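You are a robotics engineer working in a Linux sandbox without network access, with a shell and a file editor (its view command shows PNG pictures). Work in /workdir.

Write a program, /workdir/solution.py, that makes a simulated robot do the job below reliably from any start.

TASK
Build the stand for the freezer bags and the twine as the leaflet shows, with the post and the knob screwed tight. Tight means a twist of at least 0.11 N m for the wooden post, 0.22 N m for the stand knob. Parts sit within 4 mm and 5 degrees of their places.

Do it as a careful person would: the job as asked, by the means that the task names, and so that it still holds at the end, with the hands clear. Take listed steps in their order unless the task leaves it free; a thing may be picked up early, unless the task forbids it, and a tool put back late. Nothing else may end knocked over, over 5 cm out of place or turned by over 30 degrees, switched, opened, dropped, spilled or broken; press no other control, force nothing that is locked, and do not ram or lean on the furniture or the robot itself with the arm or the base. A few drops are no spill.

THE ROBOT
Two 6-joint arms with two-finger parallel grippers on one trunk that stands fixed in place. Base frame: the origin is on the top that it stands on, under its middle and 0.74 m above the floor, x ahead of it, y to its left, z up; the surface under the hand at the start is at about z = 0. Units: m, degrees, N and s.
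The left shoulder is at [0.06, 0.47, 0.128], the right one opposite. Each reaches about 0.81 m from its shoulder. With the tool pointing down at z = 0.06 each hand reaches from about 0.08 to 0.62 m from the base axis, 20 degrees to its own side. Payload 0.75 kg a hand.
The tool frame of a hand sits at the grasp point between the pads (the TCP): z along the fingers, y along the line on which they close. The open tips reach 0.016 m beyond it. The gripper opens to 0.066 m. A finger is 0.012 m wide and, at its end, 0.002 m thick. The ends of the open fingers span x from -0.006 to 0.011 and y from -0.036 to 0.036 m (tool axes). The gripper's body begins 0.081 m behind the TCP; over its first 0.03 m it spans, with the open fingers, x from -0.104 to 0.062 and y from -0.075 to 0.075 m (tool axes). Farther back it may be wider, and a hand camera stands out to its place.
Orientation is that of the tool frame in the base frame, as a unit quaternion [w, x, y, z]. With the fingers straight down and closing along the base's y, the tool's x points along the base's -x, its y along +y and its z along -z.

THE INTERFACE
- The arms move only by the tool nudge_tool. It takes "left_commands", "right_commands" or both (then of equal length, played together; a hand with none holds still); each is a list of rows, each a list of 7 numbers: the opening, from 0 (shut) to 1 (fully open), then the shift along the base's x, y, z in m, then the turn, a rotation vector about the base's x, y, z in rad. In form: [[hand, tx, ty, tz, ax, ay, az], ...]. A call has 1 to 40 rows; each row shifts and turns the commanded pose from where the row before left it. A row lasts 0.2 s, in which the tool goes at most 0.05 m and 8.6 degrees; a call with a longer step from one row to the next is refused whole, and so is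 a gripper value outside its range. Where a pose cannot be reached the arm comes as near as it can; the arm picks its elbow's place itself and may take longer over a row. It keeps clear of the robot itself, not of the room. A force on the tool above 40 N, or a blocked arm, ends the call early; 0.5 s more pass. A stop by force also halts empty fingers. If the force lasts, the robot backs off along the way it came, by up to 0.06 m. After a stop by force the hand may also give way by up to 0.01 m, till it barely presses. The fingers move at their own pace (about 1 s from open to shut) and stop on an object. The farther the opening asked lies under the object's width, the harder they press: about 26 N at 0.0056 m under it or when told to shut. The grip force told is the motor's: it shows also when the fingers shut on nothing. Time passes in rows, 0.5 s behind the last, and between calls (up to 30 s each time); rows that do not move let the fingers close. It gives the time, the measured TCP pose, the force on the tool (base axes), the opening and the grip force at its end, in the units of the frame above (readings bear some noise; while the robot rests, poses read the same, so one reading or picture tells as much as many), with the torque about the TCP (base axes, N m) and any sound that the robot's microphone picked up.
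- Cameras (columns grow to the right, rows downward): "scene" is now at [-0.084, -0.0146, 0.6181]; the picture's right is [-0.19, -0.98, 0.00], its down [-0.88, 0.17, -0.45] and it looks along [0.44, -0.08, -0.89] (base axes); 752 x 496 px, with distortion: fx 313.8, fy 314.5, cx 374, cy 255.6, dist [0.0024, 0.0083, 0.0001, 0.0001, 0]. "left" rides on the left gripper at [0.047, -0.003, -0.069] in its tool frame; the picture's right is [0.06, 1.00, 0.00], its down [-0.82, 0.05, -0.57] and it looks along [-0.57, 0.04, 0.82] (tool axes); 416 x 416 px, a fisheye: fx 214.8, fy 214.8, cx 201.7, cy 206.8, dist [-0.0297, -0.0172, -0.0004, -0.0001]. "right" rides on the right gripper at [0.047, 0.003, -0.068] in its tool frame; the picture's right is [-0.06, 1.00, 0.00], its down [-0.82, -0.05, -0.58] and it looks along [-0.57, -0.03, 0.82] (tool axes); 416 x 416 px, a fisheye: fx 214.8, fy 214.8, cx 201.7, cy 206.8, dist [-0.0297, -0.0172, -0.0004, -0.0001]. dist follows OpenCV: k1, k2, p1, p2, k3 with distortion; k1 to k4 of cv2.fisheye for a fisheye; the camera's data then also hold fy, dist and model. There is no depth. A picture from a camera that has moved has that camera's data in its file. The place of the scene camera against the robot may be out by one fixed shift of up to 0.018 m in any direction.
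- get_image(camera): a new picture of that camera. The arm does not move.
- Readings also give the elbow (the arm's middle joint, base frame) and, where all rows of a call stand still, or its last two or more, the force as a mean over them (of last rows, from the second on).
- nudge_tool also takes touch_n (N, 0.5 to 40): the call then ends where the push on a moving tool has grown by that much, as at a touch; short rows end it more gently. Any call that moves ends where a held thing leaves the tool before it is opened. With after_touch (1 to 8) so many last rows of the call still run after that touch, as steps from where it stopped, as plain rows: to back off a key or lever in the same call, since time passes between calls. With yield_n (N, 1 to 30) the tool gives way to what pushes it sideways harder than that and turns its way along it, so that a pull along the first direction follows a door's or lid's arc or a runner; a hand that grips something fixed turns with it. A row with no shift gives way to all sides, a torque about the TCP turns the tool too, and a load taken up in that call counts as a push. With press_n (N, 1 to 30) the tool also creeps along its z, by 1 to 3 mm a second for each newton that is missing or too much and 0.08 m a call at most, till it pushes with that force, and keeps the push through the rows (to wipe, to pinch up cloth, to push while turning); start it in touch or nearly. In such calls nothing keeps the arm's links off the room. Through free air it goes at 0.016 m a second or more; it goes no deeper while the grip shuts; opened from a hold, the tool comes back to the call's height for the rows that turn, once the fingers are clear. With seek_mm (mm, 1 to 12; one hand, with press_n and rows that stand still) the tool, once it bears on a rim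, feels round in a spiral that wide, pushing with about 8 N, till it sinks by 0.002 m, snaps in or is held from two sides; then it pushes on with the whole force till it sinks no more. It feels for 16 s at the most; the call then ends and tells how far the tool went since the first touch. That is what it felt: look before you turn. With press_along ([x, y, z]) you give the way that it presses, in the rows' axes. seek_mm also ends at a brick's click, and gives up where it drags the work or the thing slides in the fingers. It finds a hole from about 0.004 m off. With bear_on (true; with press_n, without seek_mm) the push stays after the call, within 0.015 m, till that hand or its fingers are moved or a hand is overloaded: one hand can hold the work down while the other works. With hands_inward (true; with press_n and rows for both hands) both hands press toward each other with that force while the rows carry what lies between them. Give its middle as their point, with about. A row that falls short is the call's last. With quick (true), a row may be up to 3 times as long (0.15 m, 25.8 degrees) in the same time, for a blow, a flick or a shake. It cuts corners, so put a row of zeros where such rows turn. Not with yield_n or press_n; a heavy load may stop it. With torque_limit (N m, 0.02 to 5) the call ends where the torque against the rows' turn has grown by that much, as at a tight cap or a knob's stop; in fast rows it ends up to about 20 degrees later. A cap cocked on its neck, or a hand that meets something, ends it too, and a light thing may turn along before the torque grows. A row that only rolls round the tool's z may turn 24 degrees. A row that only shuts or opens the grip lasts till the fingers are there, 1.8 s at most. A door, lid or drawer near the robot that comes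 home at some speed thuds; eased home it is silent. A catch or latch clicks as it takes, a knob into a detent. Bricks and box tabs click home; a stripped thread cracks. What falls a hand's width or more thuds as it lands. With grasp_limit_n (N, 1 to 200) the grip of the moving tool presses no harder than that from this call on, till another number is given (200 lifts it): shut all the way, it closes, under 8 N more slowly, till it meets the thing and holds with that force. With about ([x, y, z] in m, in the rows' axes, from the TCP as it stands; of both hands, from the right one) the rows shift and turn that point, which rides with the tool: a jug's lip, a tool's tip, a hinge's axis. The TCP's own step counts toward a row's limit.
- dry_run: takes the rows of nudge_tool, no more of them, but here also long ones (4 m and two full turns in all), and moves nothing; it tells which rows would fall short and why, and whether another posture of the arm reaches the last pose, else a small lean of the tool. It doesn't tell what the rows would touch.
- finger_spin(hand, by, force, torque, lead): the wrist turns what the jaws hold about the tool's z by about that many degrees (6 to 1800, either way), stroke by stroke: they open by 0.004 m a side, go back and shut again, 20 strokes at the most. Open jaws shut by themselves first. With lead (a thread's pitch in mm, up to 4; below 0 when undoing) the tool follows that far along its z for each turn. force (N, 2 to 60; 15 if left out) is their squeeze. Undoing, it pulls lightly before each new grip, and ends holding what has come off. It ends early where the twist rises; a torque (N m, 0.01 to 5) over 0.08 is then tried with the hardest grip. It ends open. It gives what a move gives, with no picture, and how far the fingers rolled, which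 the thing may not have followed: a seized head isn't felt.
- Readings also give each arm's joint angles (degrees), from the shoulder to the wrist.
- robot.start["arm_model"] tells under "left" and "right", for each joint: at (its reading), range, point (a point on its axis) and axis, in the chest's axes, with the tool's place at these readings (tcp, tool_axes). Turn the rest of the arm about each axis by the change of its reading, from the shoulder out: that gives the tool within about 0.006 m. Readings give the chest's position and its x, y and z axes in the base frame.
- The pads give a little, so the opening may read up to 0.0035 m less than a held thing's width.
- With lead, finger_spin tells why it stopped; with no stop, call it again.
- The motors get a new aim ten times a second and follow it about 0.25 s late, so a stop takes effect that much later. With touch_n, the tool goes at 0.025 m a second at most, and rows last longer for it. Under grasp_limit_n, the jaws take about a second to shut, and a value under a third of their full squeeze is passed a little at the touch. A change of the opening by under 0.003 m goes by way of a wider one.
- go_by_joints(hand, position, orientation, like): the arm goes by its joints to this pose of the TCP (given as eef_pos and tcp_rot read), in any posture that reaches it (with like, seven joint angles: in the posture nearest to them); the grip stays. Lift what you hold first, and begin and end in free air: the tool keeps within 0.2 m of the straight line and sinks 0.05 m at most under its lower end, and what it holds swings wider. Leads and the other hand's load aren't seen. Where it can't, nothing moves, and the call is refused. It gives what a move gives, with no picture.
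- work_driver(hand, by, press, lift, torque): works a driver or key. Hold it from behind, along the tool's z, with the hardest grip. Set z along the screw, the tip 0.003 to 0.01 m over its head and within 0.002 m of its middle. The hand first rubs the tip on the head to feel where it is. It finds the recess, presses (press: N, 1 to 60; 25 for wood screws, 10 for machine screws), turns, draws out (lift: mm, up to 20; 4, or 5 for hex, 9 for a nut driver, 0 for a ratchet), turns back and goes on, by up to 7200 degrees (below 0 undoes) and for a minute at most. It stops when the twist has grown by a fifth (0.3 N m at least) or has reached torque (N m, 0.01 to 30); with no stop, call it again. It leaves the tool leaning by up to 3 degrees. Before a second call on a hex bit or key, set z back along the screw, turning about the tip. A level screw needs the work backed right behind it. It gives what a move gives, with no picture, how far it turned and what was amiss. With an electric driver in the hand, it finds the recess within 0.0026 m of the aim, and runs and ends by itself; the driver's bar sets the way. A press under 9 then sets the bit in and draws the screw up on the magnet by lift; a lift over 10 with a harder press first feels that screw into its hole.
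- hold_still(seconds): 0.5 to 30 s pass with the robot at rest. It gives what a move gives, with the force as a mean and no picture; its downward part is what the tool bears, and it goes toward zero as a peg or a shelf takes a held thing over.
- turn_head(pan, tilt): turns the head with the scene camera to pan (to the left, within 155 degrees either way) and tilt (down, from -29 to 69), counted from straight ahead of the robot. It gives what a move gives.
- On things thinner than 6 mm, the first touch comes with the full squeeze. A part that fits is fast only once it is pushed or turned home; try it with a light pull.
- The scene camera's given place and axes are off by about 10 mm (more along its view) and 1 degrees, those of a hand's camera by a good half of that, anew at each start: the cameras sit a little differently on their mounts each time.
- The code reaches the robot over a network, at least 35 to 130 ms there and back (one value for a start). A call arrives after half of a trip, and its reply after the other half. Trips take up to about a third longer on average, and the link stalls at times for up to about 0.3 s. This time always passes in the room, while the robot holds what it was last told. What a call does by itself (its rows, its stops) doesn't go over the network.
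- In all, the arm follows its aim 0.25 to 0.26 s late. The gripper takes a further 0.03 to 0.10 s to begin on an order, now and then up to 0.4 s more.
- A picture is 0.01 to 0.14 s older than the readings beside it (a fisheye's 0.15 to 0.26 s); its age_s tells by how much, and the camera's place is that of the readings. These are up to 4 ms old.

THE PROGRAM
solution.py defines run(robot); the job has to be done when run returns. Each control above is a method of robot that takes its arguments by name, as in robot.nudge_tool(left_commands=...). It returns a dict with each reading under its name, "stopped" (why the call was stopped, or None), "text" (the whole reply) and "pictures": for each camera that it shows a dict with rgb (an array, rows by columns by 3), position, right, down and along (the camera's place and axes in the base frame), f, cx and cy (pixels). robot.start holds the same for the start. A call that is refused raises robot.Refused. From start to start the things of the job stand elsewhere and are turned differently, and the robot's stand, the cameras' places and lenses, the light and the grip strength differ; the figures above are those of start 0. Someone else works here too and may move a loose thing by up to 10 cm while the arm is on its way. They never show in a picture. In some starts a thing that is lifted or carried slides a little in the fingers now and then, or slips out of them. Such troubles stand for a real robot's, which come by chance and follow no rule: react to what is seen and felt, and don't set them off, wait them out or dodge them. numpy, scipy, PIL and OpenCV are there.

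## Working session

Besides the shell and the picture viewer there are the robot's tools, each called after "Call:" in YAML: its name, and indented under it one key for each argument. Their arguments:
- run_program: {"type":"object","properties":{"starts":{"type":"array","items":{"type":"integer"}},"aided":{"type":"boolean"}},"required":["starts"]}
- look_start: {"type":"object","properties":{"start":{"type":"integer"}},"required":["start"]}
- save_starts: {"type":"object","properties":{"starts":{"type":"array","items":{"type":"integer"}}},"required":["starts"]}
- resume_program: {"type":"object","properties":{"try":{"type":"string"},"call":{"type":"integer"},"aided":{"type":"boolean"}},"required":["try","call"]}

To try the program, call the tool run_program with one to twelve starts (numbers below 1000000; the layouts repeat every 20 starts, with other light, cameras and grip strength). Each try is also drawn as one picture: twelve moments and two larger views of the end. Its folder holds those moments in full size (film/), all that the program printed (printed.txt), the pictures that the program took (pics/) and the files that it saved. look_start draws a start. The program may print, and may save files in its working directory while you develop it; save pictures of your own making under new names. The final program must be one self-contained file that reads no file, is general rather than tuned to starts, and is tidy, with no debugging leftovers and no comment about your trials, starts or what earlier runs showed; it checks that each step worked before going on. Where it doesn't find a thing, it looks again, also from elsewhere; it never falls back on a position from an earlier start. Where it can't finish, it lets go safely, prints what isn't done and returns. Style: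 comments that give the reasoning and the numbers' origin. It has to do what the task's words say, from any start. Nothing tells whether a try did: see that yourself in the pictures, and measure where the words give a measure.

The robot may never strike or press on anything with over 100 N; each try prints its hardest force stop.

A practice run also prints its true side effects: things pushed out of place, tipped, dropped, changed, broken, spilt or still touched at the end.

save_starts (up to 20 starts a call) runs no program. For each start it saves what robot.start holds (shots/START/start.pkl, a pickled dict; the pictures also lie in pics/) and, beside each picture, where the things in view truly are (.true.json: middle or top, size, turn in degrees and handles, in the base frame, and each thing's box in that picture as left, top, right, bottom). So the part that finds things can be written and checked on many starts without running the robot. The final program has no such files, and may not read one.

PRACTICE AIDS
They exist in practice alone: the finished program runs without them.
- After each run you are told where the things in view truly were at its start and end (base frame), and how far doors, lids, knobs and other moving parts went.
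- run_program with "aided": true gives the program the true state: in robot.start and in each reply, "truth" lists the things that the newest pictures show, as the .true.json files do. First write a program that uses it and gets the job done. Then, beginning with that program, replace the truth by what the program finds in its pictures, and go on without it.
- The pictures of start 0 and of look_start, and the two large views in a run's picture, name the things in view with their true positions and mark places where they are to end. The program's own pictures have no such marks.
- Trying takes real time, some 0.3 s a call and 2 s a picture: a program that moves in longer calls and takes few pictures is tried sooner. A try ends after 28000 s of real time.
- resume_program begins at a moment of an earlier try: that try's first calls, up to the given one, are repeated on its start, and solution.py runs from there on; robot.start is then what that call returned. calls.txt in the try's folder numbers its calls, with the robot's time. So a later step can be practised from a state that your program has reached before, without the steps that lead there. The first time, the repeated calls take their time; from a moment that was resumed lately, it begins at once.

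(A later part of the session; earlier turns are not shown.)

Call:
run_program:
  starts: [219,220,221,222,223,224,225,226,227,228]
  aided: true

```text
start 219: the program ran to its end; ended at 1063 s after 916 calls; force stops 0; side effects: none; picture: runs/049_start219/film.png
truly, at the start (base frame, m): marble base middle [0.218, -0.001, 0.02], turned -159.0 degrees; pointed rod middle [0.302, 0.285, 0.093], turned -77.0 degrees; pointed rod middle [0.314, 0.232, 0.093], turned -77.0 degrees; freezer bag roll middle [0.276, -0.155, 0.065], turned 59.0 degrees; twine spool middle [0.127, -0.188, 0.05], turned -3.0 degrees; wooden yoke middle [0.212, -0.307, 0.021], turned -93.0 degrees; wooden post middle [0.327, 0.174, 0.085], turned 103.0 degrees; stand knob middle [0.284, 0.394, 0.012], turned 89.0 degrees; bag stand leaflet middle [0.505, -0.02, 0.133], turned -91.0 degrees; post tray middle [0.276, 0.22, 0.017], turned -77.0 degrees; refill tray middle [0.261, -0.31, 0.01], turned -93.0 degrees
truly, at the end (base frame, m): marble base middle [0.22, -0.004, 0.02], turned -162.0 degrees; pointed rod middle [0.281, 0.017, 0.095], turned -120.0 degrees; pointed rod middle [0.159, -0.024, 0.095], turned -104.0 degrees; freezer bag roll middle [0.159, -0.026, 0.091], turned 64.0 degrees; twine spool middle [0.281, 0.016, 0.076], turned -14.0 degrees; wooden yoke middle [0.22, -0.003, 0.171], turned -162.0 degrees; wooden post middle [0.22, -0.004, 0.107], turned 76.0 degrees; stand knob middle [0.22, -0.004, 0.188], turned -103.0 degrees; refill tray middle [0.261, -0.31, 0.01], turned -93.0 degrees; post tray middle [0.276, 0.22, 0.017], turned -77.0 degrees; blue dish cloth middle [0.19, -0.748, 0.019], its own corners [[0.285, -0.809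, 0.004], [0.238, -0.716, 0.002], [0.153, -0.657, 0.001], [0.149, -0.858, 0.002]], 26% lying open
[916] The stand is built.

start 220: the program ran to its end; ended at 1062 s after 938 calls; force stops 0; side effects: none; picture: runs/049_start220/film.png
truly, at the start (base frame, m): marble base middle [0.208, -0.012, 0.02], turned -177.0 degrees; pointed rod middle [0.341, 0.272, 0.093], turned -80.0 degrees; pointed rod middle [0.351, 0.219, 0.093], turned -80.0 degrees; freezer bag roll middle [0.209, -0.163, 0.065], turned -21.0 degrees; twine spool middle [0.383, -0.13, 0.05], turned -17.0 degrees; wooden yoke middle [0.272, -0.363, 0.021], turned -96.0 degrees; wooden post middle [0.362, 0.16, 0.085], turned 100.0 degrees; stand knob middle [0.438, -0.03, 0.012], turned 102.0 degrees; post tray middle [0.312, 0.208, 0.017], turned -80.0 degrees; bag stand leaflet middle [0.591, -0.084, 0.133], turned -91.0 degrees; refill tray middle [0.322, -0.368, 0.01], turned -96.0 degrees
truly, at the end (base frame, m): marble base middle [0.208, -0.012, 0.02], turned -177.0 degrees; pointed rod middle [0.272, -0.009, 0.095], turned -138.0 degrees; pointed rod middle [0.144, -0.015, 0.095], turned -122.0 degrees; freezer bag roll middle [0.143, -0.015, 0.091], turned -48.0 degrees; twine spool middle [0.27, -0.006, 0.076], turned 12.0 degrees; wooden yoke middle [0.209, -0.013, 0.171], turned -178.0 degrees; wooden post middle [0.208, -0.012, 0.107], turned -17.0 degrees; stand knob middle [0.208, -0.012, 0.188], turned 46.0 degrees; refill tray middle [0.322, -0.368, 0.01], turned -96.0 degrees; post tray middle [0.312, 0.208, 0.017], turned -80.0 degrees
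[938] The stand is built.

start 221: the program ran to its end; ended at 1176 s after 989 calls; force stops 0; side effects: none; picture: runs/049_start221/film.png
truly, at the start (base frame, m): marble base middle [0.386, -0.028, 0.02], turned -138.0 degrees; pointed rod middle [0.395, 0.341, 0.093], turned -78.0 degrees; pointed rod middle [0.406, 0.288, 0.093], turned -78.0 degrees; freezer bag roll middle [0.423, -0.258, 0.069], turned -129.0 degrees; twine spool middle [0.22, -0.242, 0.05], turned 8.0 degrees; wooden yoke middle [0.337, -0.272, 0.021], turned -89.0 degrees; wooden post middle [0.418, 0.229, 0.085], turned 102.0 degrees; stand knob middle [0.216, 0.055, 0.012], turned -177.0 degrees; post tray middle [0.367, 0.276, 0.017], turned -78.0 degrees; refill tray middle [0.387, -0.271, 0.01], turned -89.0 degrees; bag stand leaflet middle [0.628, 0.029, 0.133], turned -89.0 degrees
truly, at the end (base frame, m): marble base middle [0.29, -0.03, 0.02], turned -151.0 degrees; pointed rod middle [0.346, 0.001, 0.095], turned -121.0 degrees; pointed rod middle [0.234, -0.061, 0.095], turned -164.0 degrees; freezer bag roll middle [0.236, -0.062, 0.091], turned -80.0 degrees; twine spool middle [0.345, 0.002, 0.076], turned -38.0 degrees; wooden yoke middle [0.29, -0.031, 0.171], turned -151.0 degrees; wooden post middle [0.29, -0.03, 0.107], turned -3.0 degrees; stand knob middle [0.29, -0.03, 0.188], turned -149.0 degrees; post tray middle [0.367, 0.276, 0.017], turned -78.0 degrees; refill tray middle [0.387, -0.271, 0.01], turned -89.0 degrees; blue dish cloth middle [0.29, -0.748, 0.019], its own corners [[0.385, -0.808, 0.004], [0.338, -0.716, 0.002], [0.253, -0.657, 0.001], [0.249, -0.858, 0.002]], 26% lying open
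[989] The stand is built.

start 222: the program ran to its end; ended at 1312 s after 1296 calls; force stops 0; side effects: none; picture: runs/049_start222/film.png
truly, at the start (base frame, m): marble base middle [0.189, -0.057, 0.02], turned 39.0 degrees; pointed rod middle [0.461, 0.344, 0.093], turned -99.0 degrees; pointed rod middle [0.453, 0.29, 0.093], turned -99.0 degrees; freezer bag roll middle [0.509, -0.337, 0.065], turned -100.0 degrees; twine spool middle [0.457, -0.165, 0.05], turned -24.0 degrees; wooden yoke middle [0.305, -0.295, 0.021], turned -90.0 degrees; wooden post middle [0.443, 0.231, 0.085], turned 81.0 degrees; stand knob middle [0.477, 0.087, 0.012], turned -170.0 degrees; post tray middle [0.413, 0.293, 0.017], turned -99.0 degrees; refill tray middle [0.355, -0.295, 0.01], turned -90.0 degrees; bag stand leaflet middle [0.644, 0.006, 0.133], turned -88.0 degrees
truly, at the end (base frame, m): marble base middle [0.189, -0.057, 0.02], turned 39.0 degrees; pointed rod middle [0.239, -0.017, 0.095], turned -149.0 degrees; pointed rod middle [0.139, -0.098, 0.095], turned -150.0 degrees; freezer bag roll middle [0.239, -0.017, 0.091], turned -64.0 degrees; twine spool middle [0.14, -0.097, 0.076], turned 21.0 degrees; wooden yoke middle [0.189, -0.059, 0.171], turned -141.0 degrees; wooden post middle [0.189, -0.057, 0.107], turned -30.0 degrees; stand knob middle [0.189, -0.057, 0.188], turned 82.0 degrees; refill tray middle [0.355, -0.295, 0.01], turned -90.0 degrees; post tray middle [0.413, 0.293, 0.017], turned -99.0 degrees; blue dish cloth middle [0.29, -0.748, 0.019], its own corners [[0.385, -0.808, 0.004], [0.338, -0.716, 0.002], [0.253, -0.657, 0.001], [0.249, -0.858, 0.002]], 26% lying open
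[1296] The stand is built.

start 223: the program ran to its end; ended at 1058 s after 911 calls; force stops 0; side effects: none; picture: runs/049_start223/film.png
truly, at the start (base frame, m): marble base middle [0.267, 0.013, 0.02], turned -67.0 degrees; pointed rod middle [0.338, 0.4, 0.093], turned -76.0 degrees; pointed rod middle [0.351, 0.347, 0.093], turned -76.0 degrees; freezer bag roll middle [0.418, -0.075, 0.065], turned -156.0 degrees; twine spool middle [0.109, -0.29, 0.05], turned -11.0 degrees; wooden yoke middle [0.284, -0.284, 0.021], turned -93.0 degrees; wooden post middle [0.366, 0.289, 0.085], turned 104.0 degrees; stand knob middle [0.425, 0.105, 0.012], turned 61.0 degrees; bag stand leaflet middle [0.575, 0.018, 0.133], turned -89.0 degrees; post tray middle [0.314, 0.334, 0.017], turned -76.0 degrees; refill tray middle [0.334, -0.286, 0.01], turned -93.0 degrees
truly, at the end (base frame, m): marble base middle [0.203, 0.017, 0.02], turned -79.0 degrees; pointed rod middle [0.191, 0.079, 0.095], turned -124.0 degrees; pointed rod middle [0.216, -0.046, 0.095], turned -169.0 degrees; freezer bag roll middle [0.19, 0.079, 0.091], turned -173.0 degrees; twine spool middle [0.215, -0.046, 0.076], turned -135.0 degrees; wooden yoke middle [0.203, 0.017, 0.171], turned 101.0 degrees; wooden post middle [0.203, 0.017, 0.107], turned 70.0 degrees; stand knob middle [0.203, 0.017, 0.188], turned -43.0 degrees; post tray middle [0.314, 0.334, 0.017], turned -76.0 degrees; refill tray middle [0.334, -0.286, 0.01], turned -93.0 degrees; blue dish cloth middle [0.24, -0.698, 0.019], its own corners [[0.335, -0.759, 0.004], [0.288, -0.666, 0.002], [0.203, -0.607, 0.001], [0.199, -0.808, 0.002]], 26% lying open
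[911] The stand is built.

start 224: the program ran to its end; ended at 1236 s after 982 calls; force stops 0; side effects: none; picture: runs/049_start224/film.png
truly, at the start (base frame, m): marble base middle [0.297, -0.087, 0.02], turned -92.0 degrees; pointed rod middle [0.335, 0.308, 0.093], turned -80.0 degrees; pointed rod middle [0.345, 0.255, 0.093], turned -80.0 degrees; freezer bag roll middle [0.178, 0.046, 0.065], turned -14.0 degrees; twine spool middle [0.404, -0.219, 0.05], turned -146.0 degrees; wooden yoke middle [0.256, -0.387, 0.021], turned -95.0 degrees; wooden post middle [0.356, 0.196, 0.085], turned 100.0 degrees; stand knob middle [0.44, -0.098, 0.012], turned -145.0 degrees; post tray middle [0.306, 0.244, 0.017], turned -80.0 degrees; bag stand leaflet middle [0.591, -0.034, 0.133], turned -92.0 degrees; refill tray middle [0.305, -0.391, 0.01], turned -95.0 degrees
truly, at the end (base frame, m): marble base middle [0.291, -0.051, 0.02], turned -88.0 degrees; pointed rod middle [0.289, 0.013, 0.095], turned -125.0 degrees; pointed rod middle [0.294, -0.115, 0.095], turned -141.0 degrees; freezer bag roll middle [0.29, 0.013, 0.091], turned 2.0 degrees; twine spool middle [0.293, -0.114, 0.076], turned -128.0 degrees; wooden yoke middle [0.292, -0.051, 0.171], turned -89.0 degrees; wooden post middle [0.291, -0.051, 0.107], turned -18.0 degrees; stand knob middle [0.291, -0.051, 0.188], turned 176.0 degrees; refill tray middle [0.305, -0.391, 0.01], turned -95.0 degrees; post tray middle [0.306, 0.244, 0.017], turned -80.0 degrees
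[982] The stand is built.

start 225: the program ran to its end; ended at 1095 s after 955 calls; force stops 0; side effects: none; picture: runs/049_start225/film.png
truly, at the start (base frame, m): marble base middle [0.341, -0.044, 0.02], turned -143.0 degrees; pointed rod middle [0.376, 0.25, 0.093], turned -98.0 degrees; pointed rod middle [0.369, 0.197, 0.093], turned -98.0 degrees; freezer bag roll middle [0.184, -0.376, 0.065], turned 141.0 degrees; twine spool middle [0.379, -0.205, 0.05], turned 31.0 degrees; wooden yoke middle [0.285, -0.398, 0.021], turned -81.0 degrees; wooden post middle [0.361, 0.137, 0.085], turned 82.0 degrees; stand knob middle [0.294, 0.136, 0.016], turned 127.0 degrees; post tray middle [0.329, 0.198, 0.017], turned -98.0 degrees; bag stand leaflet middle [0.585, -0.095, 0.133], turned -87.0 degrees; refill tray middle [0.334, -0.39, 0.01], turned -81.0 degrees
truly, at the end (base frame, m): marble base middle [0.337, -0.035, 0.02], turned -149.0 degrees; pointed rod middle [0.392, -0.002, 0.095], turned -113.0 degrees; pointed rod middle [0.283, -0.069, 0.095], turned -158.0 degrees; freezer bag roll middle [0.283, -0.069, 0.091], turned 38.0 degrees; twine spool middle [0.392, -0.001, 0.076], turned 17.0 degrees; wooden yoke middle [0.339, -0.035, 0.171], turned 31.0 degrees; wooden post middle [0.337, -0.035, 0.107], turned -7.0 degrees; stand knob middle [0.337, -0.035, 0.188], turned 113.0 degrees; refill tray middle [0.334, -0.39, 0.01], turned -81.0 degrees; post tray middle [0.329, 0.198, 0.017], turned -98.0 degrees
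[955] The stand is built.

start 226: the program ran to its end; ended at 1195 s after 1107 calls; force stops 0; side effects: none; picture: runs/049_start226/film.png
truly, at the start (base frame, m): marble base middle [0.169, 0.029, 0.02], turned 75.0 degrees; pointed rod middle [0.236, 0.328, 0.093], turned -95.0 degrees; pointed rod middle [0.231, 0.274, 0.093], turned -95.0 degrees; freezer bag roll middle [-0.073, -0.171, 0.065], turned -53.0 degrees; twine spool middle [0.237, -0.26, 0.054], turned -8.0 degrees; wooden yoke middle [0.138, -0.236, 0.021], turned -93.0 degrees; wooden post middle [0.225, 0.215, 0.085], turned 85.0 degrees; stand knob middle [0.369, 0.447, 0.012], turned 179.0 degrees; bag stand leaflet middle [0.422, -0.019, 0.133], turned -86.0 degrees; post tray middle [0.191, 0.274, 0.017], turned -95.0 degrees; refill tray middle [0.188, -0.239, 0.01], turned -93.0 degrees
truly, at the end (base frame, m): marble base middle [0.169, 0.029, 0.02], turned 74.0 degrees; pointed rod middle [0.187, 0.091, 0.095], turned -127.0 degrees; pointed rod middle [0.152, -0.033, 0.095], turned -140.0 degrees; freezer bag roll middle [0.186, 0.09, 0.091], turned -53.0 degrees; twine spool middle [0.152, -0.033, 0.076], turned 22.0 degrees; wooden yoke middle [0.169, 0.03, 0.171], turned -106.0 degrees; wooden post middle [0.169, 0.029, 0.107], turned 84.0 degrees; stand knob middle [0.169, 0.029, 0.188], turned -122.0 degrees; post tray middle [0.191, 0.274, 0.017], turned -95.0 degrees; refill tray middle [0.188, -0.239, 0.01], turned -93.0 degrees; blue dish cloth middle [0.09, -0.698, 0.019], its own corners [[0.185, -0.759, 0.004], [0.138, -0.667, 0.002], [0.053, -0.607, 0.001], [0.048, -0.808, 0.002]], 26% lying open
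[1107] The stand is built.

start 227: the program ran to its end; ended at 1169 s after 1004 calls; force stops 0; side effects: none; picture: runs/049_start227/film.png
truly, at the start (base frame, m): marble base middle [0.277, 0.049, 0.02], turned -174.0 degrees; pointed rod middle [0.295, 0.313, 0.093], turned -90.0 degrees; pointed rod middle [0.295, 0.259, 0.093], turned -90.0 degrees; freezer bag roll middle [0.234, -0.074, 0.065], turned 22.0 degrees; twine spool middle [0.392, -0.375, 0.05], turned 43.0 degrees; wooden yoke middle [0.198, -0.273, 0.021], turned -91.0 degrees; wooden post middle [0.295, 0.199, 0.085], turned 90.0 degrees; stand knob middle [0.389, 0.364, 0.012], turned -20.0 degrees; bag stand leaflet middle [0.531, -0.101, 0.133], turned -89.0 degrees; post tray middle [0.255, 0.255, 0.017], turned -90.0 degrees; refill tray middle [0.248, -0.273, 0.01], turned -91.0 degrees
truly, at the end (base frame, m): marble base middle [0.277, 0.049, 0.02], turned -174.0 degrees; pointed rod middle [0.34, 0.056, 0.095], turned -96.0 degrees; pointed rod middle [0.213, 0.042, 0.095], turned -71.0 degrees; freezer bag roll middle [0.34, 0.056, 0.091], turned -33.0 degrees; twine spool middle [0.213, 0.044, 0.076], turned -21.0 degrees; wooden yoke middle [0.276, 0.049, 0.171], turned 6.0 degrees; wooden post middle [0.277, 0.049, 0.107], turned 69.0 degrees; stand knob middle [0.277, 0.049, 0.188], turned -58.0 degrees; post tray middle [0.255, 0.255, 0.017], turned -90.0 degrees; refill tray middle [0.248, -0.273, 0.01], turned -91.0 degrees; blue dish cloth middle [0.19, -0.748, 0.019], its own corners [[0.285, -0.809, 0.004], [0.238, -0.716, 0.002], [0.153, -0.657, 0.001], [0.149, -0.858, 0.002]], 26% lying open
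[638] Trying again, since the right arm stopped: stopped in row 9 (right hand): the held thing left the tool; the commanded pose is now the measured one
[1004] The stand is built.

start 228: the program ran to its end; ended at 1073 s after 900 calls; force stops 0; side effects: none; picture: runs/049_start228/film.png
truly, at the start (base frame, m): marble base middle [0.201, 0.042, 0.02], turned -60.0 degrees; pointed rod middle [0.345, 0.363, 0.093], turned -90.0 degrees; pointed rod middle [0.345, 0.309, 0.093], turned -90.0 degrees; freezer bag roll middle [0.355, -0.382, 0.065], turned -29.0 degrees; twine spool middle [0.419, -0.066, 0.05], turned -98.0 degrees; wooden yoke middle [0.273, -0.235, 0.021], turned -86.0 degrees; wooden post middle [0.345, 0.249, 0.085], turned 90.0 degrees; stand knob middle [0.442, 0.276, 0.012], turned -13.0 degrees; post tray middle [0.305, 0.305, 0.017], turned -90.0 degrees; refill tray middle [0.323, -0.231, 0.01], turned -86.0 degrees; bag stand leaflet middle [0.594, -0.007, 0.133], turned -91.0 degrees
truly, at the end (base frame, m): marble base middle [0.201, 0.043, 0.02], turned -59.0 degrees; pointed rod middle [0.169, 0.098, 0.095], turned -150.0 degrees; pointed rod middle [0.234, -0.012, 0.095], turned -135.0 degrees; freezer bag roll middle [0.233, -0.012, 0.091], turned 32.0 degrees; twine spool middle [0.169, 0.098, 0.076], turned -102.0 degrees; wooden yoke middle [0.2, 0.043, 0.171], turned 120.0 degrees; wooden post middle [0.201, 0.043, 0.107], turned 89.0 degrees; stand knob middle [0.201, 0.043, 0.188], turned -133.0 degrees; post tray middle [0.305, 0.305, 0.017], turned -90.0 degrees; refill tray middle [0.323, -0.231, 0.01], turned -86.0 degrees; blue dish cloth middle [0.24, -0.698, 0.019], its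 own corners [[0.335, -0.759, 0.004], [0.288, -0.667, 0.002], [0.203, -0.607, 0.001], [0.198, -0.808, 0.002]], 26% lying open
[510] Trying again, since the twine spool is not where it was
[900] The stand is built.
```

```bash
cd /workdir; cat t44.py; cat dev.py; grep -c . runs/049_*/out.txt; grep -h -E "Trying again|SLIDE" runs/049_*/out.txt | cut -c1-200
```

```text
# t44.py RUN name... : prints true changes of things
from dv import *
last={}
for l in load(sys.argv[1]):
    for n in sys.argv[2:]:
        c=sorted((tuple(t['centre']),t['tilt'],t['yaw'] if 'base' in n else 0) for t in l['truth'] or [] if n in t['name'])
        if c and (n not in last or len(c)==len(last[n]) and max(max(np.abs(np.subtract(a[0],b[0])).max()/.0015,abs(a[1]-b[1])/1.5,abs(a[2]-b[2])/1.5) for a,b in zip(c,last[n]))>1): print(l['tag'],l['cam'],n,c); last[n]=c

# ======== dev hooks (print only; the program itself never uses the truth)
import sys, pickle, time, traceback
np.set_printoptions(precision=3,suppress=True,linewidth=200)
LOG=[]; TRUTH=[[]]; NC=[0]; FITS=[]
NAMES={'marble base':'marble base','post':'wooden post','bag roll':'freezer bag roll','twine spool':'twine spool','yoke':'wooden yoke','knob':'stand knob','post tray':'post tray','refill tray':'refill tray','leaflet':'bag stand leaflet','rod':'pointed rod'}
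def mm(v): return '('+' '.join(f'{x:.1f}' for x in np.ravel(v)*1e3)+')'
def dg(v): return '<'+' '.join(f'{x:.1f}' for x in np.ravel(v)/DEG)+'>'
def P(*a): print(f'[{NC[0]}]',*a)
_call=Link.call
def _c(self,control,**kw):
    NC[0]+=1; r=_call(self,control,**kw)
    if r.get('truth'): TRUTH[0]=r['truth']
    if r.get('stopped'): P('  stopped:',r['stopped'][:150])
    for k in r:
        if not k.startswith(('left_','right_','chest','head p')) and k not in('t','stopped','text','truth','pictures','taken','stops so far') and not k.startswith('stopped') and 'joints allow' not in k: P('  KEY',k,':',str(r[k])[:150])
    if control=='get_image':
        LOG.append(dict(cam=kw['camera'],tag=f'c{NC[0]}',pic=r['pictures'][kw['camera']],r={k:v for k,v in self.reading.items() if k not in('pictures','text','truth')},truth=r.get('truth'),fits=[]))
    return r
Link.call=_c
def truth(item,T):
    h=item.shape.height/2 if hasattr(item.shape,'height') else .02
    c=apply(T,Z*h); ts=sorted([t for t in TRUTH[0] if t['name']==NAMES[item.name]],key=lambda t:norm(c-t['centre']))
    return (ts[0] if ts else None),c
def terr(item,T):
    if T is None: return 'None'
    t,c=truth(item,T)
    return f"err{mm(c-t['centre'])} tilt{t['tilt']} z{t['foot_top_z'][0]}" if t else ''
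def seat_err(p):
    t,_=truth(p,p.pose); b=[t for t in TRUTH[0] if t['name']=='marble base']
    if not t or not b: return ''
    d=rot(-Z*b[0]['yaw']*DEG)@(np.array(t['centre'])-b[0]['centre']); d[0]=abs(d[0])-abs(p.seat.pose[0,3]); return f'true{mm(d[:2])}'
_search=search
def search(view,shape,guess,covariance,screens=(),pivot=None):
    cov=covariance
    f=_search(view,shape,guess,cov,screens,pivot); FITS.append(f)
    if LOG:
        o=placed(f.pose,shape.outline(apply(inv(f.pose),view.eye)))
        LOG[-1]['fits'].append(dict(px=view.project(o[:,0]),shape=[k for k,v in globals().items() if v is shape],guess=guess.copy(),cov=cov,pivot=pivot,view=view.pose.copy(),pose=f.pose,blind=view.blind>0,support=f.support))
    return f
def sup(n=1): return '/'.join(f'{f.support:.2f}:{f.count:.0f}' for f in FITS[-n:])
def wrap(cls,name,after=None,before=None):
    f=getattr(cls,name)
    def g(s,*a,**k):
        b=before(s,*a,**k) if before else None
        try: r=f(s,*a,**k)
        except Trouble:
            if after and cls is Worker: P('  FAILED',name,sup(2))
            raise
        if after: after(s,r,b,*a,**k)
        return r
    setattr(cls,name,g)
wrap(Bearings,'sight',lambda s,r,b,c,v,*a,**k:P(' sight',getattr(c,'side','head'),r,sup(),'moved',mm((s.stand.foot-b)[:2]),terr(s.stand,s.stand.pose),'trim',mm(c.trim[:3,3]),dg(rotvec(c.trim[:3,:3]))),lambda s,*a,**k:s.stand.foot.copy())
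wrap(Worker,'spot',lambda s,r,b,v,p,*a,**k:P(' spot',p.name,sup(),'moved',mm(apply(p.pose,Z*p.shape.height/2)-apply(b,Z*p.shape.height/2)),dg(p.pose[:2,2]),terr(p,p.pose)),lambda s,v,p,*a,**k:p.pose)
wrap(Worker,'see_load',lambda s,r,b,v:P(' load',sup(2),'w',s.arm.width,'slid',mm(gap(b,s.arm.grip,0*Z)[:3]),dg(gap(b,s.arm.grip,0*Z)[3:]),terr(s.arm.load,s.arm.tool@s.arm.grip)),lambda s,v:s.arm.grip)
TR=[]; LAGS=[]
def _nd(s,r,b,step,pivot):
    d=gap(b,s.tool,pivot); TR.append(f"{abs(step[2])*1e3:.0f}/{d[2]*np.sign(step[2]+1e-9)*1e3:.0f}/{norm(step[:2]/(.7 if step[2] else .8)-d[:2])*1e3:.1f}")
    LAGS.append(dict(n=NC[0],side=s.side,q=s.angles,cmd=joints(s.side,s.command),step=step,did=d,F=s.link.reading[s.side+'_force'],load=s.load and s.load.name))
wrap(Arm,'creep',_nd,lambda s,*a,**k:s.tool)
def _lw(s,r,b,*a):
    if TR and (s.load or not r): P('  glide',r,' '.join(TR[-10:]),'F',s.link.reading[s.side+'_force'][2])
wrap(Arm,'glide',_lw,lambda *a,**k:TR.clear())
wrap(Worker,'see_foot',lambda s,r,b,v:P(' foot',dg(gap(b,s.arm.grip,0*Z)[3:]),terr(s.arm.load,s.arm.tool@s.arm.grip)),lambda s,v:s.arm.grip)
HELD={}
def _pl(s,r,b,rows):
    if not s.load or not TRUTH[0]: HELD.pop(s.side,None); return
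    t,_=truth(s.load,s.tool@s.grip)
    if not t: return
    c=apply(inv(s.frames(s.angles)[-1]),t['centre']); o=HELD.get(s.side); HELD[s.side]=c,t['tilt']
    if o is not None and (norm(c-o[0])>.006 or abs(c-o[0])[2]>.003): P(' SLIDE',s.load.name,mm(c-o[0]),'tilt',o[1],t['tilt'],'w',s.width,'rows',len(rows))
wrap(Arm,'play',lambda s,r,b,c:_pl(s,r,b,c))
wrap(Planner,'route',lambda s,r,b,t:P('  route',s.arm.side,len(r),f'{time.process_time()-b:.1f}s',(r[-1]/DEG).round()),lambda *a:time.process_time())
wrap(Worker,'measure',lambda s,r,b,v,p,*a:P(' inspect',p.name,r is not None and mm(r),seat_err(p)))
wrap(Worker,'examine',lambda s,r,b,p:P(' examine',p.name,'axis',p.pose[:3,2].round(2),round(np.arccos(p.pose[2,2])/DEG),terr(p,p.pose),'was',terr(p,b)),lambda s,p:p.pose)
wrap(Job,'plan',lambda s,r,b,p,o=None:o and P(' plan',o.__name__,round(r[0],1),r[1].arm.side,'grasp',mm((inv(r[2])@r[3])[:3,3]),'lean',round(np.arctan2(-(inv(r[2])@r[3])[2,0],-(inv(r[2])@r[3])[2,2])/DEG)))
wrap(Worker,'turn',lambda s,r,b,*a:P(' turn',r,mm(s.arm.tool[:3,3]-s.world.stand.foot),'F',s.arm.link.reading[s.arm.side+'_force']))
def _roll(s,r,b,a,*x,**k):
    if abs(a-b)<20*DEG: P('  tq',round(s.twist,3),'lag',dg(joints(s.side,s.command)[5]-s.angles[5]),dg(s.angles[5]),[t['yaw'] for t in TRUTH[0] if t['name'] in('wooden post','stand knob','marble base')])
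wrap(Arm,'roll_to',_roll,lambda s,*a,**k:s.angles[5])
wrap(Finder,'find',lambda s,r,b:r[0]<.6 and P('  find',s.item.name,round(r[0],2),terr(s.item,r[1]),f'{time.process_time()-b:.1f}s'),lambda s:time.process_time())
wrap(Job,'survey',lambda s,r,b,w=None:P('survey',' '.join(f"{i.name.split()[-1][:4]}:"+('None' if i.pose is None else (lambda t,c:f"{norm((c-t['centre'])[:2])*1e3:.0f}" if t else mm(c[:2]))(*truth(i,i.pose))) for i in s.world.items if i.name!='leaflet')))
def _step(s,step,*a):
    P('==',step.__name__,*[p.name for p in a],'t',s.link.reading['t'])
wrap(Job,'attempt',None,_step)
_run=run
class Tee:
    def __init__(s,so): s.f=open('out.txt','w',buffering=1); s.so=so; s.b=''
    def write(s,t):
        s.f.write(t); s.b+=t
        if s.b.endswith('\n'):
            if not s.b.startswith('['): s.so.write(f'[{NC[0]}] '+s.b[:160].rstrip()+'\n')
            s.b=''
    def flush(s): pass
def run(robot):
    so=sys.stdout; sys.stdout=Tee(so)
    try:
        TRUTH[0]=robot.start.get('truth') or []; _run(robot)
    except Exception: traceback.print_exc(file=sys.stdout.f); print('CRASH')
    finally: pickle.dump(LOG,open('log.pkl','wb')); pickle.dump(LAGS,open('lags.pkl','wb')); sys.stdout=so
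runs/049_start219/out.txt:335
runs/049_start220/out.txt:334
runs/049_start221/out.txt:344
runs/049_start222/out.txt:721
runs/049_start223/out.txt:341
runs/049_start224/out.txt:351
runs/049_start225/out.txt:346
runs/049_start226/out.txt:503
runs/049_start227/out.txt:382
runs/049_start228/out.txt:340
[476]  SLIDE bag roll (0.6 0.4 5.0) tilt 1 1 w 0.046 rows 7
[635]  SLIDE yoke (-1.2 1.9 4.6) tilt 0 2 w 0.0351 rows 15
[647]  SLIDE yoke (-6.8 -7.8 2.6) tilt 0 1 w 0.0352 rows 14
[527]  SLIDE bag roll (5.0 -3.5 -5.3) tilt 0 7 w 0.0472 rows 14
[619]  SLIDE twine spool (5.5 5.7 -5.3) tilt 22 2 w 0.05 rows 17
[703]  SLIDE yoke (-6.3 -0.1 -1.4) tilt 0 0 w 0.0352 rows 10
[768]  SLIDE knob (6.6 -1.1 0.1) tilt 10 1 w 0.0344 rows 7
[304]  SLIDE rod (0.0 9.0 -2.2) tilt 0 2 w 0.0091 rows 15
[379]  SLIDE rod (3.2 5.4 -2.4) tilt 0 1 w 0.0091 rows 21
[533]  SLIDE twine spool (4.9 -4.1 -1.8) tilt 0 2 w 0.0504 rows 18
[619]  SLIDE yoke (-5.4 -6.2 -1.1) tilt 0 14 w 0.0355 rows 14
[620]  SLIDE yoke (-4.1 7.3 -0.9) tilt 14 0 w 0.0355 rows 10
[477]  SLIDE bag roll (-9.9 -3.6 3.3) tilt 0 2 w 0.0468 rows 17
[665]  SLIDE yoke (-6.4 -10.9 1.7) tilt 0 0 w 0.0353 rows 17
[376]  SLIDE rod (-0.4 0.6 7.8) tilt 0 0 w 0.0101 rows 1
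Trying again, since the right arm stopped: stopped in row 9 (right hand): the held thing left the tool; the commanded pose is now the measured one
[454]  SLIDE bag roll (-2.7 5.4 1.1) tilt 0 1 w 0.0473 rows 16
Trying again, since the twine spool is not where it was
[629]  SLIDE yoke (-0.9 -10.5 0.5) tilt 0 0 w 0.035 rows 22
```

```bash
cd /workdir && cat src/80_job.py
```

```text
# ---------------------------------------------------------------- the job

ATTEMPTS = 8  # at each step; a knob that has fallen on its head alone takes three


class Job:
    """Builds the stand, step by step as the leaflet shows."""

    def __init__(self, robot):
        self.link, self.world = Link(robot), World()
        self.head, self.arms = Head(self.link), [Arm(self.link, side) for side in SHOULDERS]
        self.bearings = Bearings(self.world.stand, [*self.arms, self.head])
        self.workers = [Worker(arm, self.world, self.bearings) for arm in self.arms]

    def views(self):
        """Further views of the table: with the head turned, and then with each hand."""
        for pan in (-55, 55, -115, 115):
            yield self.head.look(pan, self.arms)
        for inward in (55, 15, 95):
            for worker in self.workers:
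                yield worker.look_out(inward * DEG)

    def find_stand(self, view):
        world, stand = self.world, self.world.stand
        if stand.pose is not None and self.bearings.sight(self.head, view, world.things(stand)):
            return
        score, T = Finder(view, stand, world).find()
        if score < POSSIBLE:
            raise Trouble("the base is nowhere to be seen")
        stand.pose = T
        self.bearings.sight(self.head, view, world.things(stand), [0.03])

    def survey(self, wanted=None):
        """Looks over the table with both hands out of the way, and further if the wanted part is in doubt."""
        world, held = self.world, [arm.load for arm in self.arms]
        for worker in self.workers:
            worker.withdraw()
        view = self.head.look(0, self.arms)
        self.find_stand(view)
        for item in world.items[1:]:
            if item.on_stand:
                item.pose = world.goal(item)
            elif item not in held:
                best, views = Finder(view, item, world).find(), self.views()
                while item is wanted and best[0] < SURE and (other := next(views, None)):
                    best = max(best, Finder(other, item, world).find(), key=first)
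                if best[0] >= (POSSIBLE if item.pose is None else SURE):
                    item.pose = best[1]
                    item.on_stand = world.over_seat(item)
        if wanted and wanted.pose is None and wanted not in held:
            raise Trouble(f"the {wanted.name} is nowhere to be seen")

    def prepare(self):
        """Finds the base, and on it the errors of all cameras. What was seen with those errors is forgotten."""
        try:
            self.survey()
            for worker in self.workers:
                worker.calibrate()
                worker.withdraw()
        finally:
            for item in self.world.things(self.world.stand):
                item.pose = None

    def draw_near(self):
        """Slides the base to where the hands reach it well, if that gains 13 mm or more and there is room."""
        world, stand = self.world, self.world.stand
        self.survey()
        shifts = grid(*[np.linspace(-0.15, 0.15, 51)] * 2, [0])
        strains = strain(shifted(stand.pose, shifts))
        order = np.argsort(strains + 0.15 * norm(shifts))
        marble = apply(stand.pose, grid(np.linspace(-1, 1, 13) * MARBLE.length / 2,
                                        np.linspace(-1, 1, 7) * MARBLE.width / 2, [0.008]))
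        for shift in shifts[order[strains[order] < strain(stand.pose, 0.013)]]:
            way = marble + np.linspace(0, 1, 9)[:, None, None] * shift
            room = np.array([thing.distance(way).min(1) for thing in [TRUNK, *world.things(stand)]])
            if np.all(room >= np.minimum(room[:, :1], 0.018)):
                return self.nearest(stand).draw_base(shift)

    def choose_sides(self):
        """The base is the same end for end, so the roll and the spool each get the handier rod."""
        world, costs = self.world, []
        for _ in range(2):
            world.roll.seat, world.spool.seat = world.spool.seat, world.roll.seat
            costs.append(sum(min(self.plan(part)[0], 100) for part in (world.roll, world.spool)
                             if part.pose is not None))
        if costs[0] < costs[1]:
            world.roll.seat, world.spool.seat = world.spool.seat, world.roll.seat

    def plan(self, part, onward=Planner.seating):
        """The grasp that suits both a part's place and where it goes next: cost, worker, part's pose, tool pose."""
        poses, choices = [part.pose], []
        if part.shape in (ROLL, SPOOL):
            # They are the same end for end.
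            poses = [T for T in part.either_end(part.pose) if T[2, 2] > -0.5]
        for T in poses:
            holds, own = grasps(part, T)
            for worker in self.workers:
                cost, tools = worker.planner.handle(part, T, holds, rise_out(part))
                if (able := cost < np.inf).any():
                    cost[able] += own[able] + onward(worker.planner, part, holds[able])[0]
                choices.append((cost.min(), worker, T, tools[cost.argmin()]))
        return min(choices, key=first)

    def fetch(self, part):
        """Takes a part in a grasp that can seat it, or else in one that can turn it over. Gives the worker."""
        if part.misses or part.pose[2, 2] < 0.9:
            self.alone(self.nearest(part)).examine(part)
        if part is self.world.roll and not part.on_stand:
            self.choose_sides()
        for onward in (Planner.seating, Planner.parking):
            cost, worker, part.pose, tool = self.plan(part, onward)
            if cost < np.inf:
                self.alone(worker).take(part, tool)
                return worker
        part.forget()
        raise Trouble(f"no hand can get hold of the {part.name}")

    def nearest(self, item):
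        return min(self.workers, key=lambda worker: norm(item.foot - SHOULDERS[worker.arm.side]))

    def alone(self, worker):
        """Gets the other arm out of a worker's way."""
        for other in self.workers:
            if other is not worker:
                other.withdraw()
        return worker

    def fit(self, part):
        """Puts a part in its place. One that seemed amiss gets a second look before it is taken off again."""

        def sits(worker):
            # 4 mm are allowed, and a view is good to about 1 mm across and 2 mm in height.
            return norm((worker.inspect(part) - Z * part.seat.thread) * [1, 1, 0.5]) < 0.0032

        self.survey(part)
        if part.on_stand and sits(self.nearest(part)):
            return
        worker = next((worker for worker in self.workers if worker.arm.load is part), None) or self.fetch(part)
        worker.seat()
        if not sits(worker):
            raise Trouble(f"the {part.name} does not sit right")

    def tighten(self, part):
        worker = self.alone(self.nearest(part))
        worker.screw(part)
        if norm(worker.inspect(part)) > 0.0035:
            raise Trouble(f"the {part.name} is not right down")

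    def add(self, part):
        self.fit(part)
        if part.seat.torque:
            self.tighten(part)
        self.world.attach(part)

    def attempt(self, step, *arguments):
        """Does a step, and starts it over after a trouble. Every second time, a held part is set down first."""
        for count in range(1, ATTEMPTS + 1):
            try:
                self.recover(empty_handed=count % 2 == 1)
                return step(*arguments)
            except Trouble as trouble:
                if count == ATTEMPTS:
                    raise
                print("Trying again, since", trouble)

    def recover(self, empty_handed):
        """Brings both hands up into free air, shut on nothing but a part that they carry."""
        for worker in self.workers:
            arm = worker.arm
            if arm.load and not worker.holds(arm.load.shape.width):
                arm.load = None
            if not arm.load and arm.opening == 0:
                arm.jaws(min(arm.width + 0.014, FULL_OPENING))
            worker.leave()
            if arm.load and empty_handed:
                worker.set_down()

    def build(self):
        for worker in self.workers:
            self.attempt(worker.wake)
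        self.attempt(self.prepare)
        self.attempt(self.draw_near)
        for part in self.world.parts:
            self.attempt(self.add, part)

    def stand_back(self):
        for worker in self.workers:
            worker.withdraw()


def run(robot):
    job = Job(robot)
    for stage in (job.build, lambda: job.attempt(job.stand_back)):
        try:
            stage()
        except Trouble as trouble:
            print("Given up, since", trouble)
    missing = [part.name for part in job.world.parts if part in job.world.items]
    print("Not fitted: " + ", ".join(missing) if missing else "The stand is built.")
```

```bash
cd /workdir && cat src/70_skills.py | head -290
```

```text
# ---------------------------------------------------------------- one hand's work

# The wrist rolls this far to either side in a stroke; further on its motor nears the forearm.
STROKE = 145 * DEG
PITCH = 0.00125  # of the studs' M8 thread

# How far along its axis a part may have slid in the fingers without leaving them.
SLIDES = np.arange(-45, 15) / 1000


def top_merit(view, shape, T):
    """For each of the SLIDES from the pose T, how well a part's upper outline lies on changes of light and hue."""
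    merits, image = [], view.soft(3)
    for slid in T @ pose(along_axis(*SLIDES)):
        outline = shape.outline(apply(inv(slid), view.eye))
        pixels, normals = view.trace(placed(slid, outline[outline[:, 0, 2] > shape.height - 0.05]))
        change, seen = sample(image, pixels - 3 * normals) - sample(image, pixels + 3 * normals), view.shows(pixels)
        edges = np.sqrt(np.minimum(norm(change) / 0.5, 1)) + np.minimum(change.std(1) / 0.12, 1)
        merits.append(edges @ seen / (seen.sum() + 5))
    return np.array(merits)


def point_merit(view, T):
    """The same for a rod's point.

    A rod is a mirror, whose streaks all run along it. So the point is where the streaks end and
    the picture changes lengthwise, in one lane after the other as the cone narrows."""
    axis, tip = T[:3, 2], apply(T, Z * ROD.height)
    lanes = np.arange(-9, 10) * 0.6
    pixels = view.project(tip + SLIDES[:, None, None] * axis
                          + np.outer(lanes / 1000, unit(np.cross(axis, view.eye - tip))))
    (along, across), seen = np.gradient(sample(view.soft(1), pixels), 1, 0.6, axis=(0, 1)), view.shows(pixels)

    def runs(slant):
        """1 where the picture's lines have this slant to the axis, 0 if they are 30 degrees off or faint."""
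        with_it, against = norm(across) ** 2, 3 * norm(along - slant * across) ** 2
        return (with_it - against) / (with_it + against + 0.05**2)

    streaks = np.cumsum(np.mean((runs(0) - 0.2) * seen, 1))
    flank = np.sign(lanes) * (np.abs(lanes) > 2)
    edges = (np.sqrt(np.minimum(norm(along) / 0.3, 1)) + np.abs(flank) * runs(0.3 * flank[:, None]) / 2) * seen
    depths = np.maximum(np.abs(lanes[2:-2]) - 2, 0) / 0.3
    # The rod may also be up to two lanes aside.
    cone = np.mean([np.roll(edges, round(depth), 0)[:, k:k + 5] for k, depth in enumerate(depths)], 0).max(1)
    return cone + 0.05 * streaks


def pointedness(view, T):
    """How much better a point explains the upper end of a rod at T than a blunt end does.

    The mirror's streaks all run along the rod, so only changes along its length count. They are
    taken in lanes, which end one after the other at a point; two lanes beside the rod take out
    the edges behind it. Held upright, a point gets about 0 and a foot -0.2 to -0.4."""
    axis, tip = T[:3, 2], apply(T, Z * ROD.height)
    lanes = np.outer([-6.3, -4, -3.2, -0.7, 0.7, 3.2, 4, 6.3], unit(np.cross(axis, view.eye - tip)))
    ends = np.arange(-6, 6, 0.5)[:, None, None] - [[7, 7, 5, 0, 0, 5, 7, 7], [1, 1, 0.5, 0, 0, 0.5, 1, 1]]
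    before, after = (sample(view.soft(1), view.project(tip + (lanes + (ends + step)[..., None] * axis) / 1000))
                     for step in (-1, 1))
    changes = np.sqrt(np.minimum(norm(after - before) / 0.15, 1))
    pointed, blunt = np.max(changes @ [-1, 1, 1, 1, 1, 1, 1, -1], 0) / 6
    return pointed - blunt


def handiest(tools, costs):
    if costs.min() == np.inf:
        raise Trouble("the hand can't get to where it has to be")
    return tools[costs.argmin()]


class Worker:
    """Takes, seats and screws parts with one arm, checking each move with that hand's camera."""

    def __init__(self, arm, world, bearings):
        self.arm, self.world, self.bearings = arm, world, bearings
        self.planner = Planner(arm, world)
        # Out of the scene camera's way and of the other arm's, and above all parts.
        self.home = pose([0.28, np.sign(SHOULDERS[arm.side][1]) * 0.42, 0.28], DOWN)
        self.random = np.random.default_rng(0)
        self.way_out = None  # while the hand is down among things: the height at which it is free

    def rise(self, height):
        """Straight up. A load is steered by its foot, which would jam in the rack otherwise."""
        arm = self.arm
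        tool, point = shifted(arm.tool, Z * height), arm.grip[:3, 3] if arm.load else 0 * Z
        if not any(arm.glide(tool, point) for _ in range(3)):
            raise Trouble(f"the {arm.side} hand is caught")

    def leave(self):
        height, self.way_out = self.way_out, None
        if height is not None and height > self.arm.tool[2, 3]:
            self.rise(height - self.arm.tool[2, 3])

    def travel(self, tool):
        self.leave()
        self.arm.trim = np.eye(4)
        # If there is no way from here, the next attempt begins a little higher.
        self.way_out = min(self.arm.tool[2, 3] + 0.04, 0.33)
        route, self.way_out = self.planner.route(tool), None
        for q in route:
            self.arm.swing_to(q)

    def wake(self):
        """Takes the hand home, over all parts since none is known yet, and finds its camera's place on it."""
        arm = self.arm
        arm.anchor()
        # The shoulder alone raises it, which works at any reach.
        lift = max((self.home - arm.tool)[2, 3], 0) / norm(arm.tool[:3, 3] - SHOULDERS[arm.side])
        arm.swing_to(arm.angles - [0, lift, 0, 0, 0, 0])
        self.withdraw()
        arm.jaws(FULL_OPENING)
        # Of two pictures, the one that shows the fingers more clearly counts.
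        views = View(arm.link.robot.start["pictures"][arm.side]), arm.link.picture(arm.side)
        arm.mount = max((find_mount(view, arm.side, arm.width) for view in views), key=first)[1]

    def withdraw(self):
        if norm(gap(self.arm.tool, self.home, self.home[:3, 3]) * [1, 1, 1, 0.2, 0.2, 0.2]) > 0.03:
            self.travel(self.home)
            self.arm.anchor()

    def look_out(self, inward):
        """A view from high over the table, with the arm turned inward by an angle."""
        shoulder = SHOULDERS[self.arm.side]
        bearing = -np.sign(shoulder[1]) * inward
        self.arm.jaws(FULL_OPENING)
        self.travel(pose(shoulder * FLAT + rot(Z * bearing) @ [0.34, 0, 0.27], aimed(bearing, -0.2, 0)))
        view = self.arm.look()
        self.withdraw()
        return view

    def calibrate(self):
        """Looks at the base with the wrist rolled three ways, which tells the joints' errors apart."""
        arm, centre = self.arm, self.world.stand.foot
        outward = unit((centre - SHOULDERS[arm.side]) * FLAT)
        for height, roll in ((0.18, -90), (0.18, 90), (0.18, 0), (0.11, 0)):
            back, up = grid(np.arange(0, 0.2, 0.02), np.arange(0, 0.1, 0.02)).T
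            tools = pose(centre - np.outer(back, outward) + np.outer(height + up, Z),
                         aimed(arm.bearing(centre), 0, roll * DEG))
            # Not calibrated yet, the hand may be 3 cm from where it is read.
            cramped = self.planner.room(arm.motors(tools), arm.width).min(-1) < 0.04
            self.travel(handiest(tools, self.planner.costs(tools, 0.02, arm.width) + 20 * (back + up) + 9 * cramped))
            self.sight(arm.look(), needed=True)

    def sight(self, view, needed=False):
        """Finds the stand in a view of this hand's camera, and tells whether it did. In plain view it has to."""
        arm = self.arm
        load = [Thing(arm.load.shape, arm.tool @ arm.grip)] if arm.load else []
        found = self.bearings.sight(arm, view, self.world.things(self.world.stand) + load)
        if not found and (needed or self.showing(view, arm.tool, self.world.stand) > 60):
            raise Trouble("the base is not where it was")
        return found

    def spot(self, view, part, shifts, tilt=DEG, least=0.5):
        """Finds a part close to where it is thought to be, and tells whether it did with the least support."""
        turns = [tilt, tilt, 0 if part.upright(part.pose) else 3 * DEG]
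        fit = search(view, part.shape, part.pose, doubt(shifts, turns), self.world.things(part),
                     apply(part.pose, part.middle))
        if fit.support > least:
            part.pose = fit.pose
        return fit.support > least

    def holds(self, width):
        # The pads give, so the opening reads up to 3.5 mm less than the width.
        return width - 0.0045 < self.arm.width < width + 0.002

    def see_load(self, view):
        """Finds how the part sits in the fingers. Flat pads only let it slide and turn between them."""
        arm, part = self.arm, self.arm.load
        if not self.holds(part.shape.width):
            raise Trouble(f"the {part.name} has slipped")
        T = arm.tool @ arm.taken
        merits = point_merit(view, T) if part.shape is ROD else top_merit(view, part.shape, T)
        # In doubt it has stayed put.
        arm.taken = arm.taken @ pose(Z * SLIDES[np.argmax(merits + 0.15 * np.exp(-(SLIDES / 0.0035) ** 2))])
        if part.shape is ROD:
            # The rest of it melts into the ground that it mirrors.
            arm.grip = arm.taken
            return
        fits = [search(view, part.shape, arm.tool @ grip, pivot=arm.tool[:3, 3],
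                       covariance=doubt([slide, 0.0005, slide], [0.01, 15 * slide, 0.01], arm.tool[:3, :3]))
                for grip, slide in ((arm.taken, 0.001), (arm.grip, 0.008))]
        slid = fits[1].support > fits[0].support + 0.15
        fit = fits[int(slid)]
        if fit.support < 0.4:
            raise Trouble(f"the {part.name} does not show in the fingers")
        arm.grip = inv(arm.tool) @ fit.pose
        if slid:
            arm.taken = arm.grip

    def see_point(self, view):
        """Makes sure that a rod which had fallen is held point up; its ends show much better now than they did."""
        arm = self.arm
        if arm.load.fallen and pointedness(view, arm.tool @ arm.grip) < -0.16:
            arm.grip = arm.taken = arm.load.either_end(arm.grip)[1]
            raise Trouble("the rod is held point down")

    def see_foot(self, view):
        """Finds how a rod leans in the fingers, from what its foot hides of the socket under it."""
        arm = self.arm
        disc = grid(*[np.arange(-0.014, 0.0141, 0.0008)] * 2, [BASE_TOP - SOCKET_FLOOR])
        socket, disc = norm(disc[:, :2]) < 0.008, apply(self.world.goal(arm.load), disc)
        pixels = view.project(disc)
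        if not np.all(view.shows(pixels[socket]) & in_sight(view.eye, disc[socket], [self.world.stand])):
            return
        blue = sample(view.rgb, pixels)[:, 2]
        # Brass and bore have about 20 % of the marble's blue, the rod 60 %.
        bare = np.clip((0.4 - blue[socket] / np.percentile(blue[~socket], 70)) / 0.15, -1, 1)
        tilts = grid(np.arange(-1.5, 1.6, 0.15), np.arange(-8, 8.1, 0.15), [0]) * DEG
        grips = pose(axes=Rotation.from_rotvec(tilts).as_matrix()) @ arm.grip
        # In each rod's own frame: how near each ray comes to the axis, above the foot.
        points, eye = apply(inv(arm.tool @ grips), disc[socket]), apply(inv(arm.tool @ grips), [view.eye])
        rays = points - eye
        nearest = -np.sum(eye * rays * FLAT, -1) / norm(rays * FLAT) ** 2
        passes = norm((eye + rays * np.minimum(nearest, -eye[..., 2] / rays[..., 2])[..., None]) * FLAT)
        merit = np.mean(bare * np.clip((passes - ROD.radius) / 0.0005, -1, 1), 1)
        arm.grip = grips[np.argmax(merit - norm(tilts / DEG * [0.03, 0.01, 0]))]

    def reach(self, tool, part):
        """Lowers the open hand round a part. If the fingertips touch down a little early, they back off."""
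        arm = self.arm
        arm.settle(tool, within=0.003)
        if not arm.glide(tool):
            if (arm.tool - tool)[2, 3] > 0.004:
                raise Trouble(f"the fingers met something at the {part.name}")
            self.rise(0.002)

    def locate(self, part):
        """Finds a part from above. For one in the rack, the rack's sharp edges are the surer guide."""
        view, tray = self.arm.look(), self.world.post_tray
        if not self.world.in_rack(part):
            return self.spot(view, part, [0.008, 0.008, 0.002])
        fit = search(view, tray.shape, tray.pose, doubt([0.008, 0.008, 0.002], np.array([0.5, 0.5, 2]) * DEG),
                     self.world.things(tray))
        if fit.support < 0.5:
            return False
        tray.pose = fit.pose
        part.pose = shifted(part.pose, self.world.racked(part)[:3, 3] - part.foot)
        return self.spot(view, part, [0.0015, 0.0015, 0.001], 1.2 * DEG)

    def prise(self, ways):
        """Frees a jammed load by tipping it over the edge of its foot, to the first of the ways with room.

        A straight pull would lift the light tray; this way the foot pins it down. The side of the
        load is over the rim at 15 degrees, and lags the hand by 6 more."""
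        arm, shape, T = self.arm, self.arm.load.shape, self.arm.tool @ self.arm.grip
        for way in ways:
            tools = np.array([turned(arm.tool, np.cross(Z, way) * angle * DEG, T[:3, 3] + way * shape.radius)
                              for angle in range(0, 30, 2)])
            room = self.world.crowding(apply(tools[-1] @ arm.grip, along_axis(0.6, 0.8, 1) * shape.height))
            if room.min() > shape.radius and self.planner.costs(tools, 0.04, arm.width).max() < 20:
                # Aimed 10 mm lower, the hand presses with about 12 N.
                sunk = shifted(tools, -along_axis(*np.minimum(0.004 * np.arange(len(tools)), 0.01)))
                return arm.play([forward(arm.side, q + np.mean(arm.slack(q), 0)) for q in arm.motors(sunk)])

    def take(self, part, tool):
        """Picks a part up. It looks from above and again before closing, in case it was moved."""
        arm, grasp, lift = self.arm, inv(part.pose) @ tool, rise_out(part)
        arm.jaws(FULL_OPENING)
        self.travel(shifted(tool, Z * rise_over(part, part.pose, tool)))
        if not self.locate(part):
            raise part.lost()
        self.way_out = arm.tool[2, 3]
        arm.jaws(part.opening)
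        self.reach(shifted(part.pose @ grasp, Z * 0.008), part)
        if not self.spot(arm.look(), part, [0.0015, 0.0015, 0.001], 0.5 * DEG):
            raise part.lost()
        self.reach(part.pose @ grasp, part)
        arm.settle(part.pose @ grasp)
        arm.grip = arm.taken = squeezed(part, inv(arm.tool) @ part.pose)
        ways, arm.load = self.world.unjamming(part), part
        part.forget()
        part.left_pointing = 0 * Z
        arm.jaws(0)
        if not self.holds(part.shape.width):
            raise Trouble(f"the fingers missed the {part.name}")
        self.prise(ways)
        self.way_out = arm.tool[2, 3] + lift
        self.leave()

    def let_go(self):
        arm, part = self.arm, self.arm.load
        part.pose, arm.load = arm.tool @ arm.grip, None
        part.left_pointing = part.pose[:3, 2]
        self.way_out = arm.tool[2, 3] + rise_over(part, part.pose, arm.tool)
        arm.jaws(part.opening)
        self.leave()

    def set_down(self):
        """Puts the load on the table, or as near to it as the fingertips allow."""
        arm, part = self.arm, self.arm.load
        for height in np.linspace(0, 0.03, 6):
```

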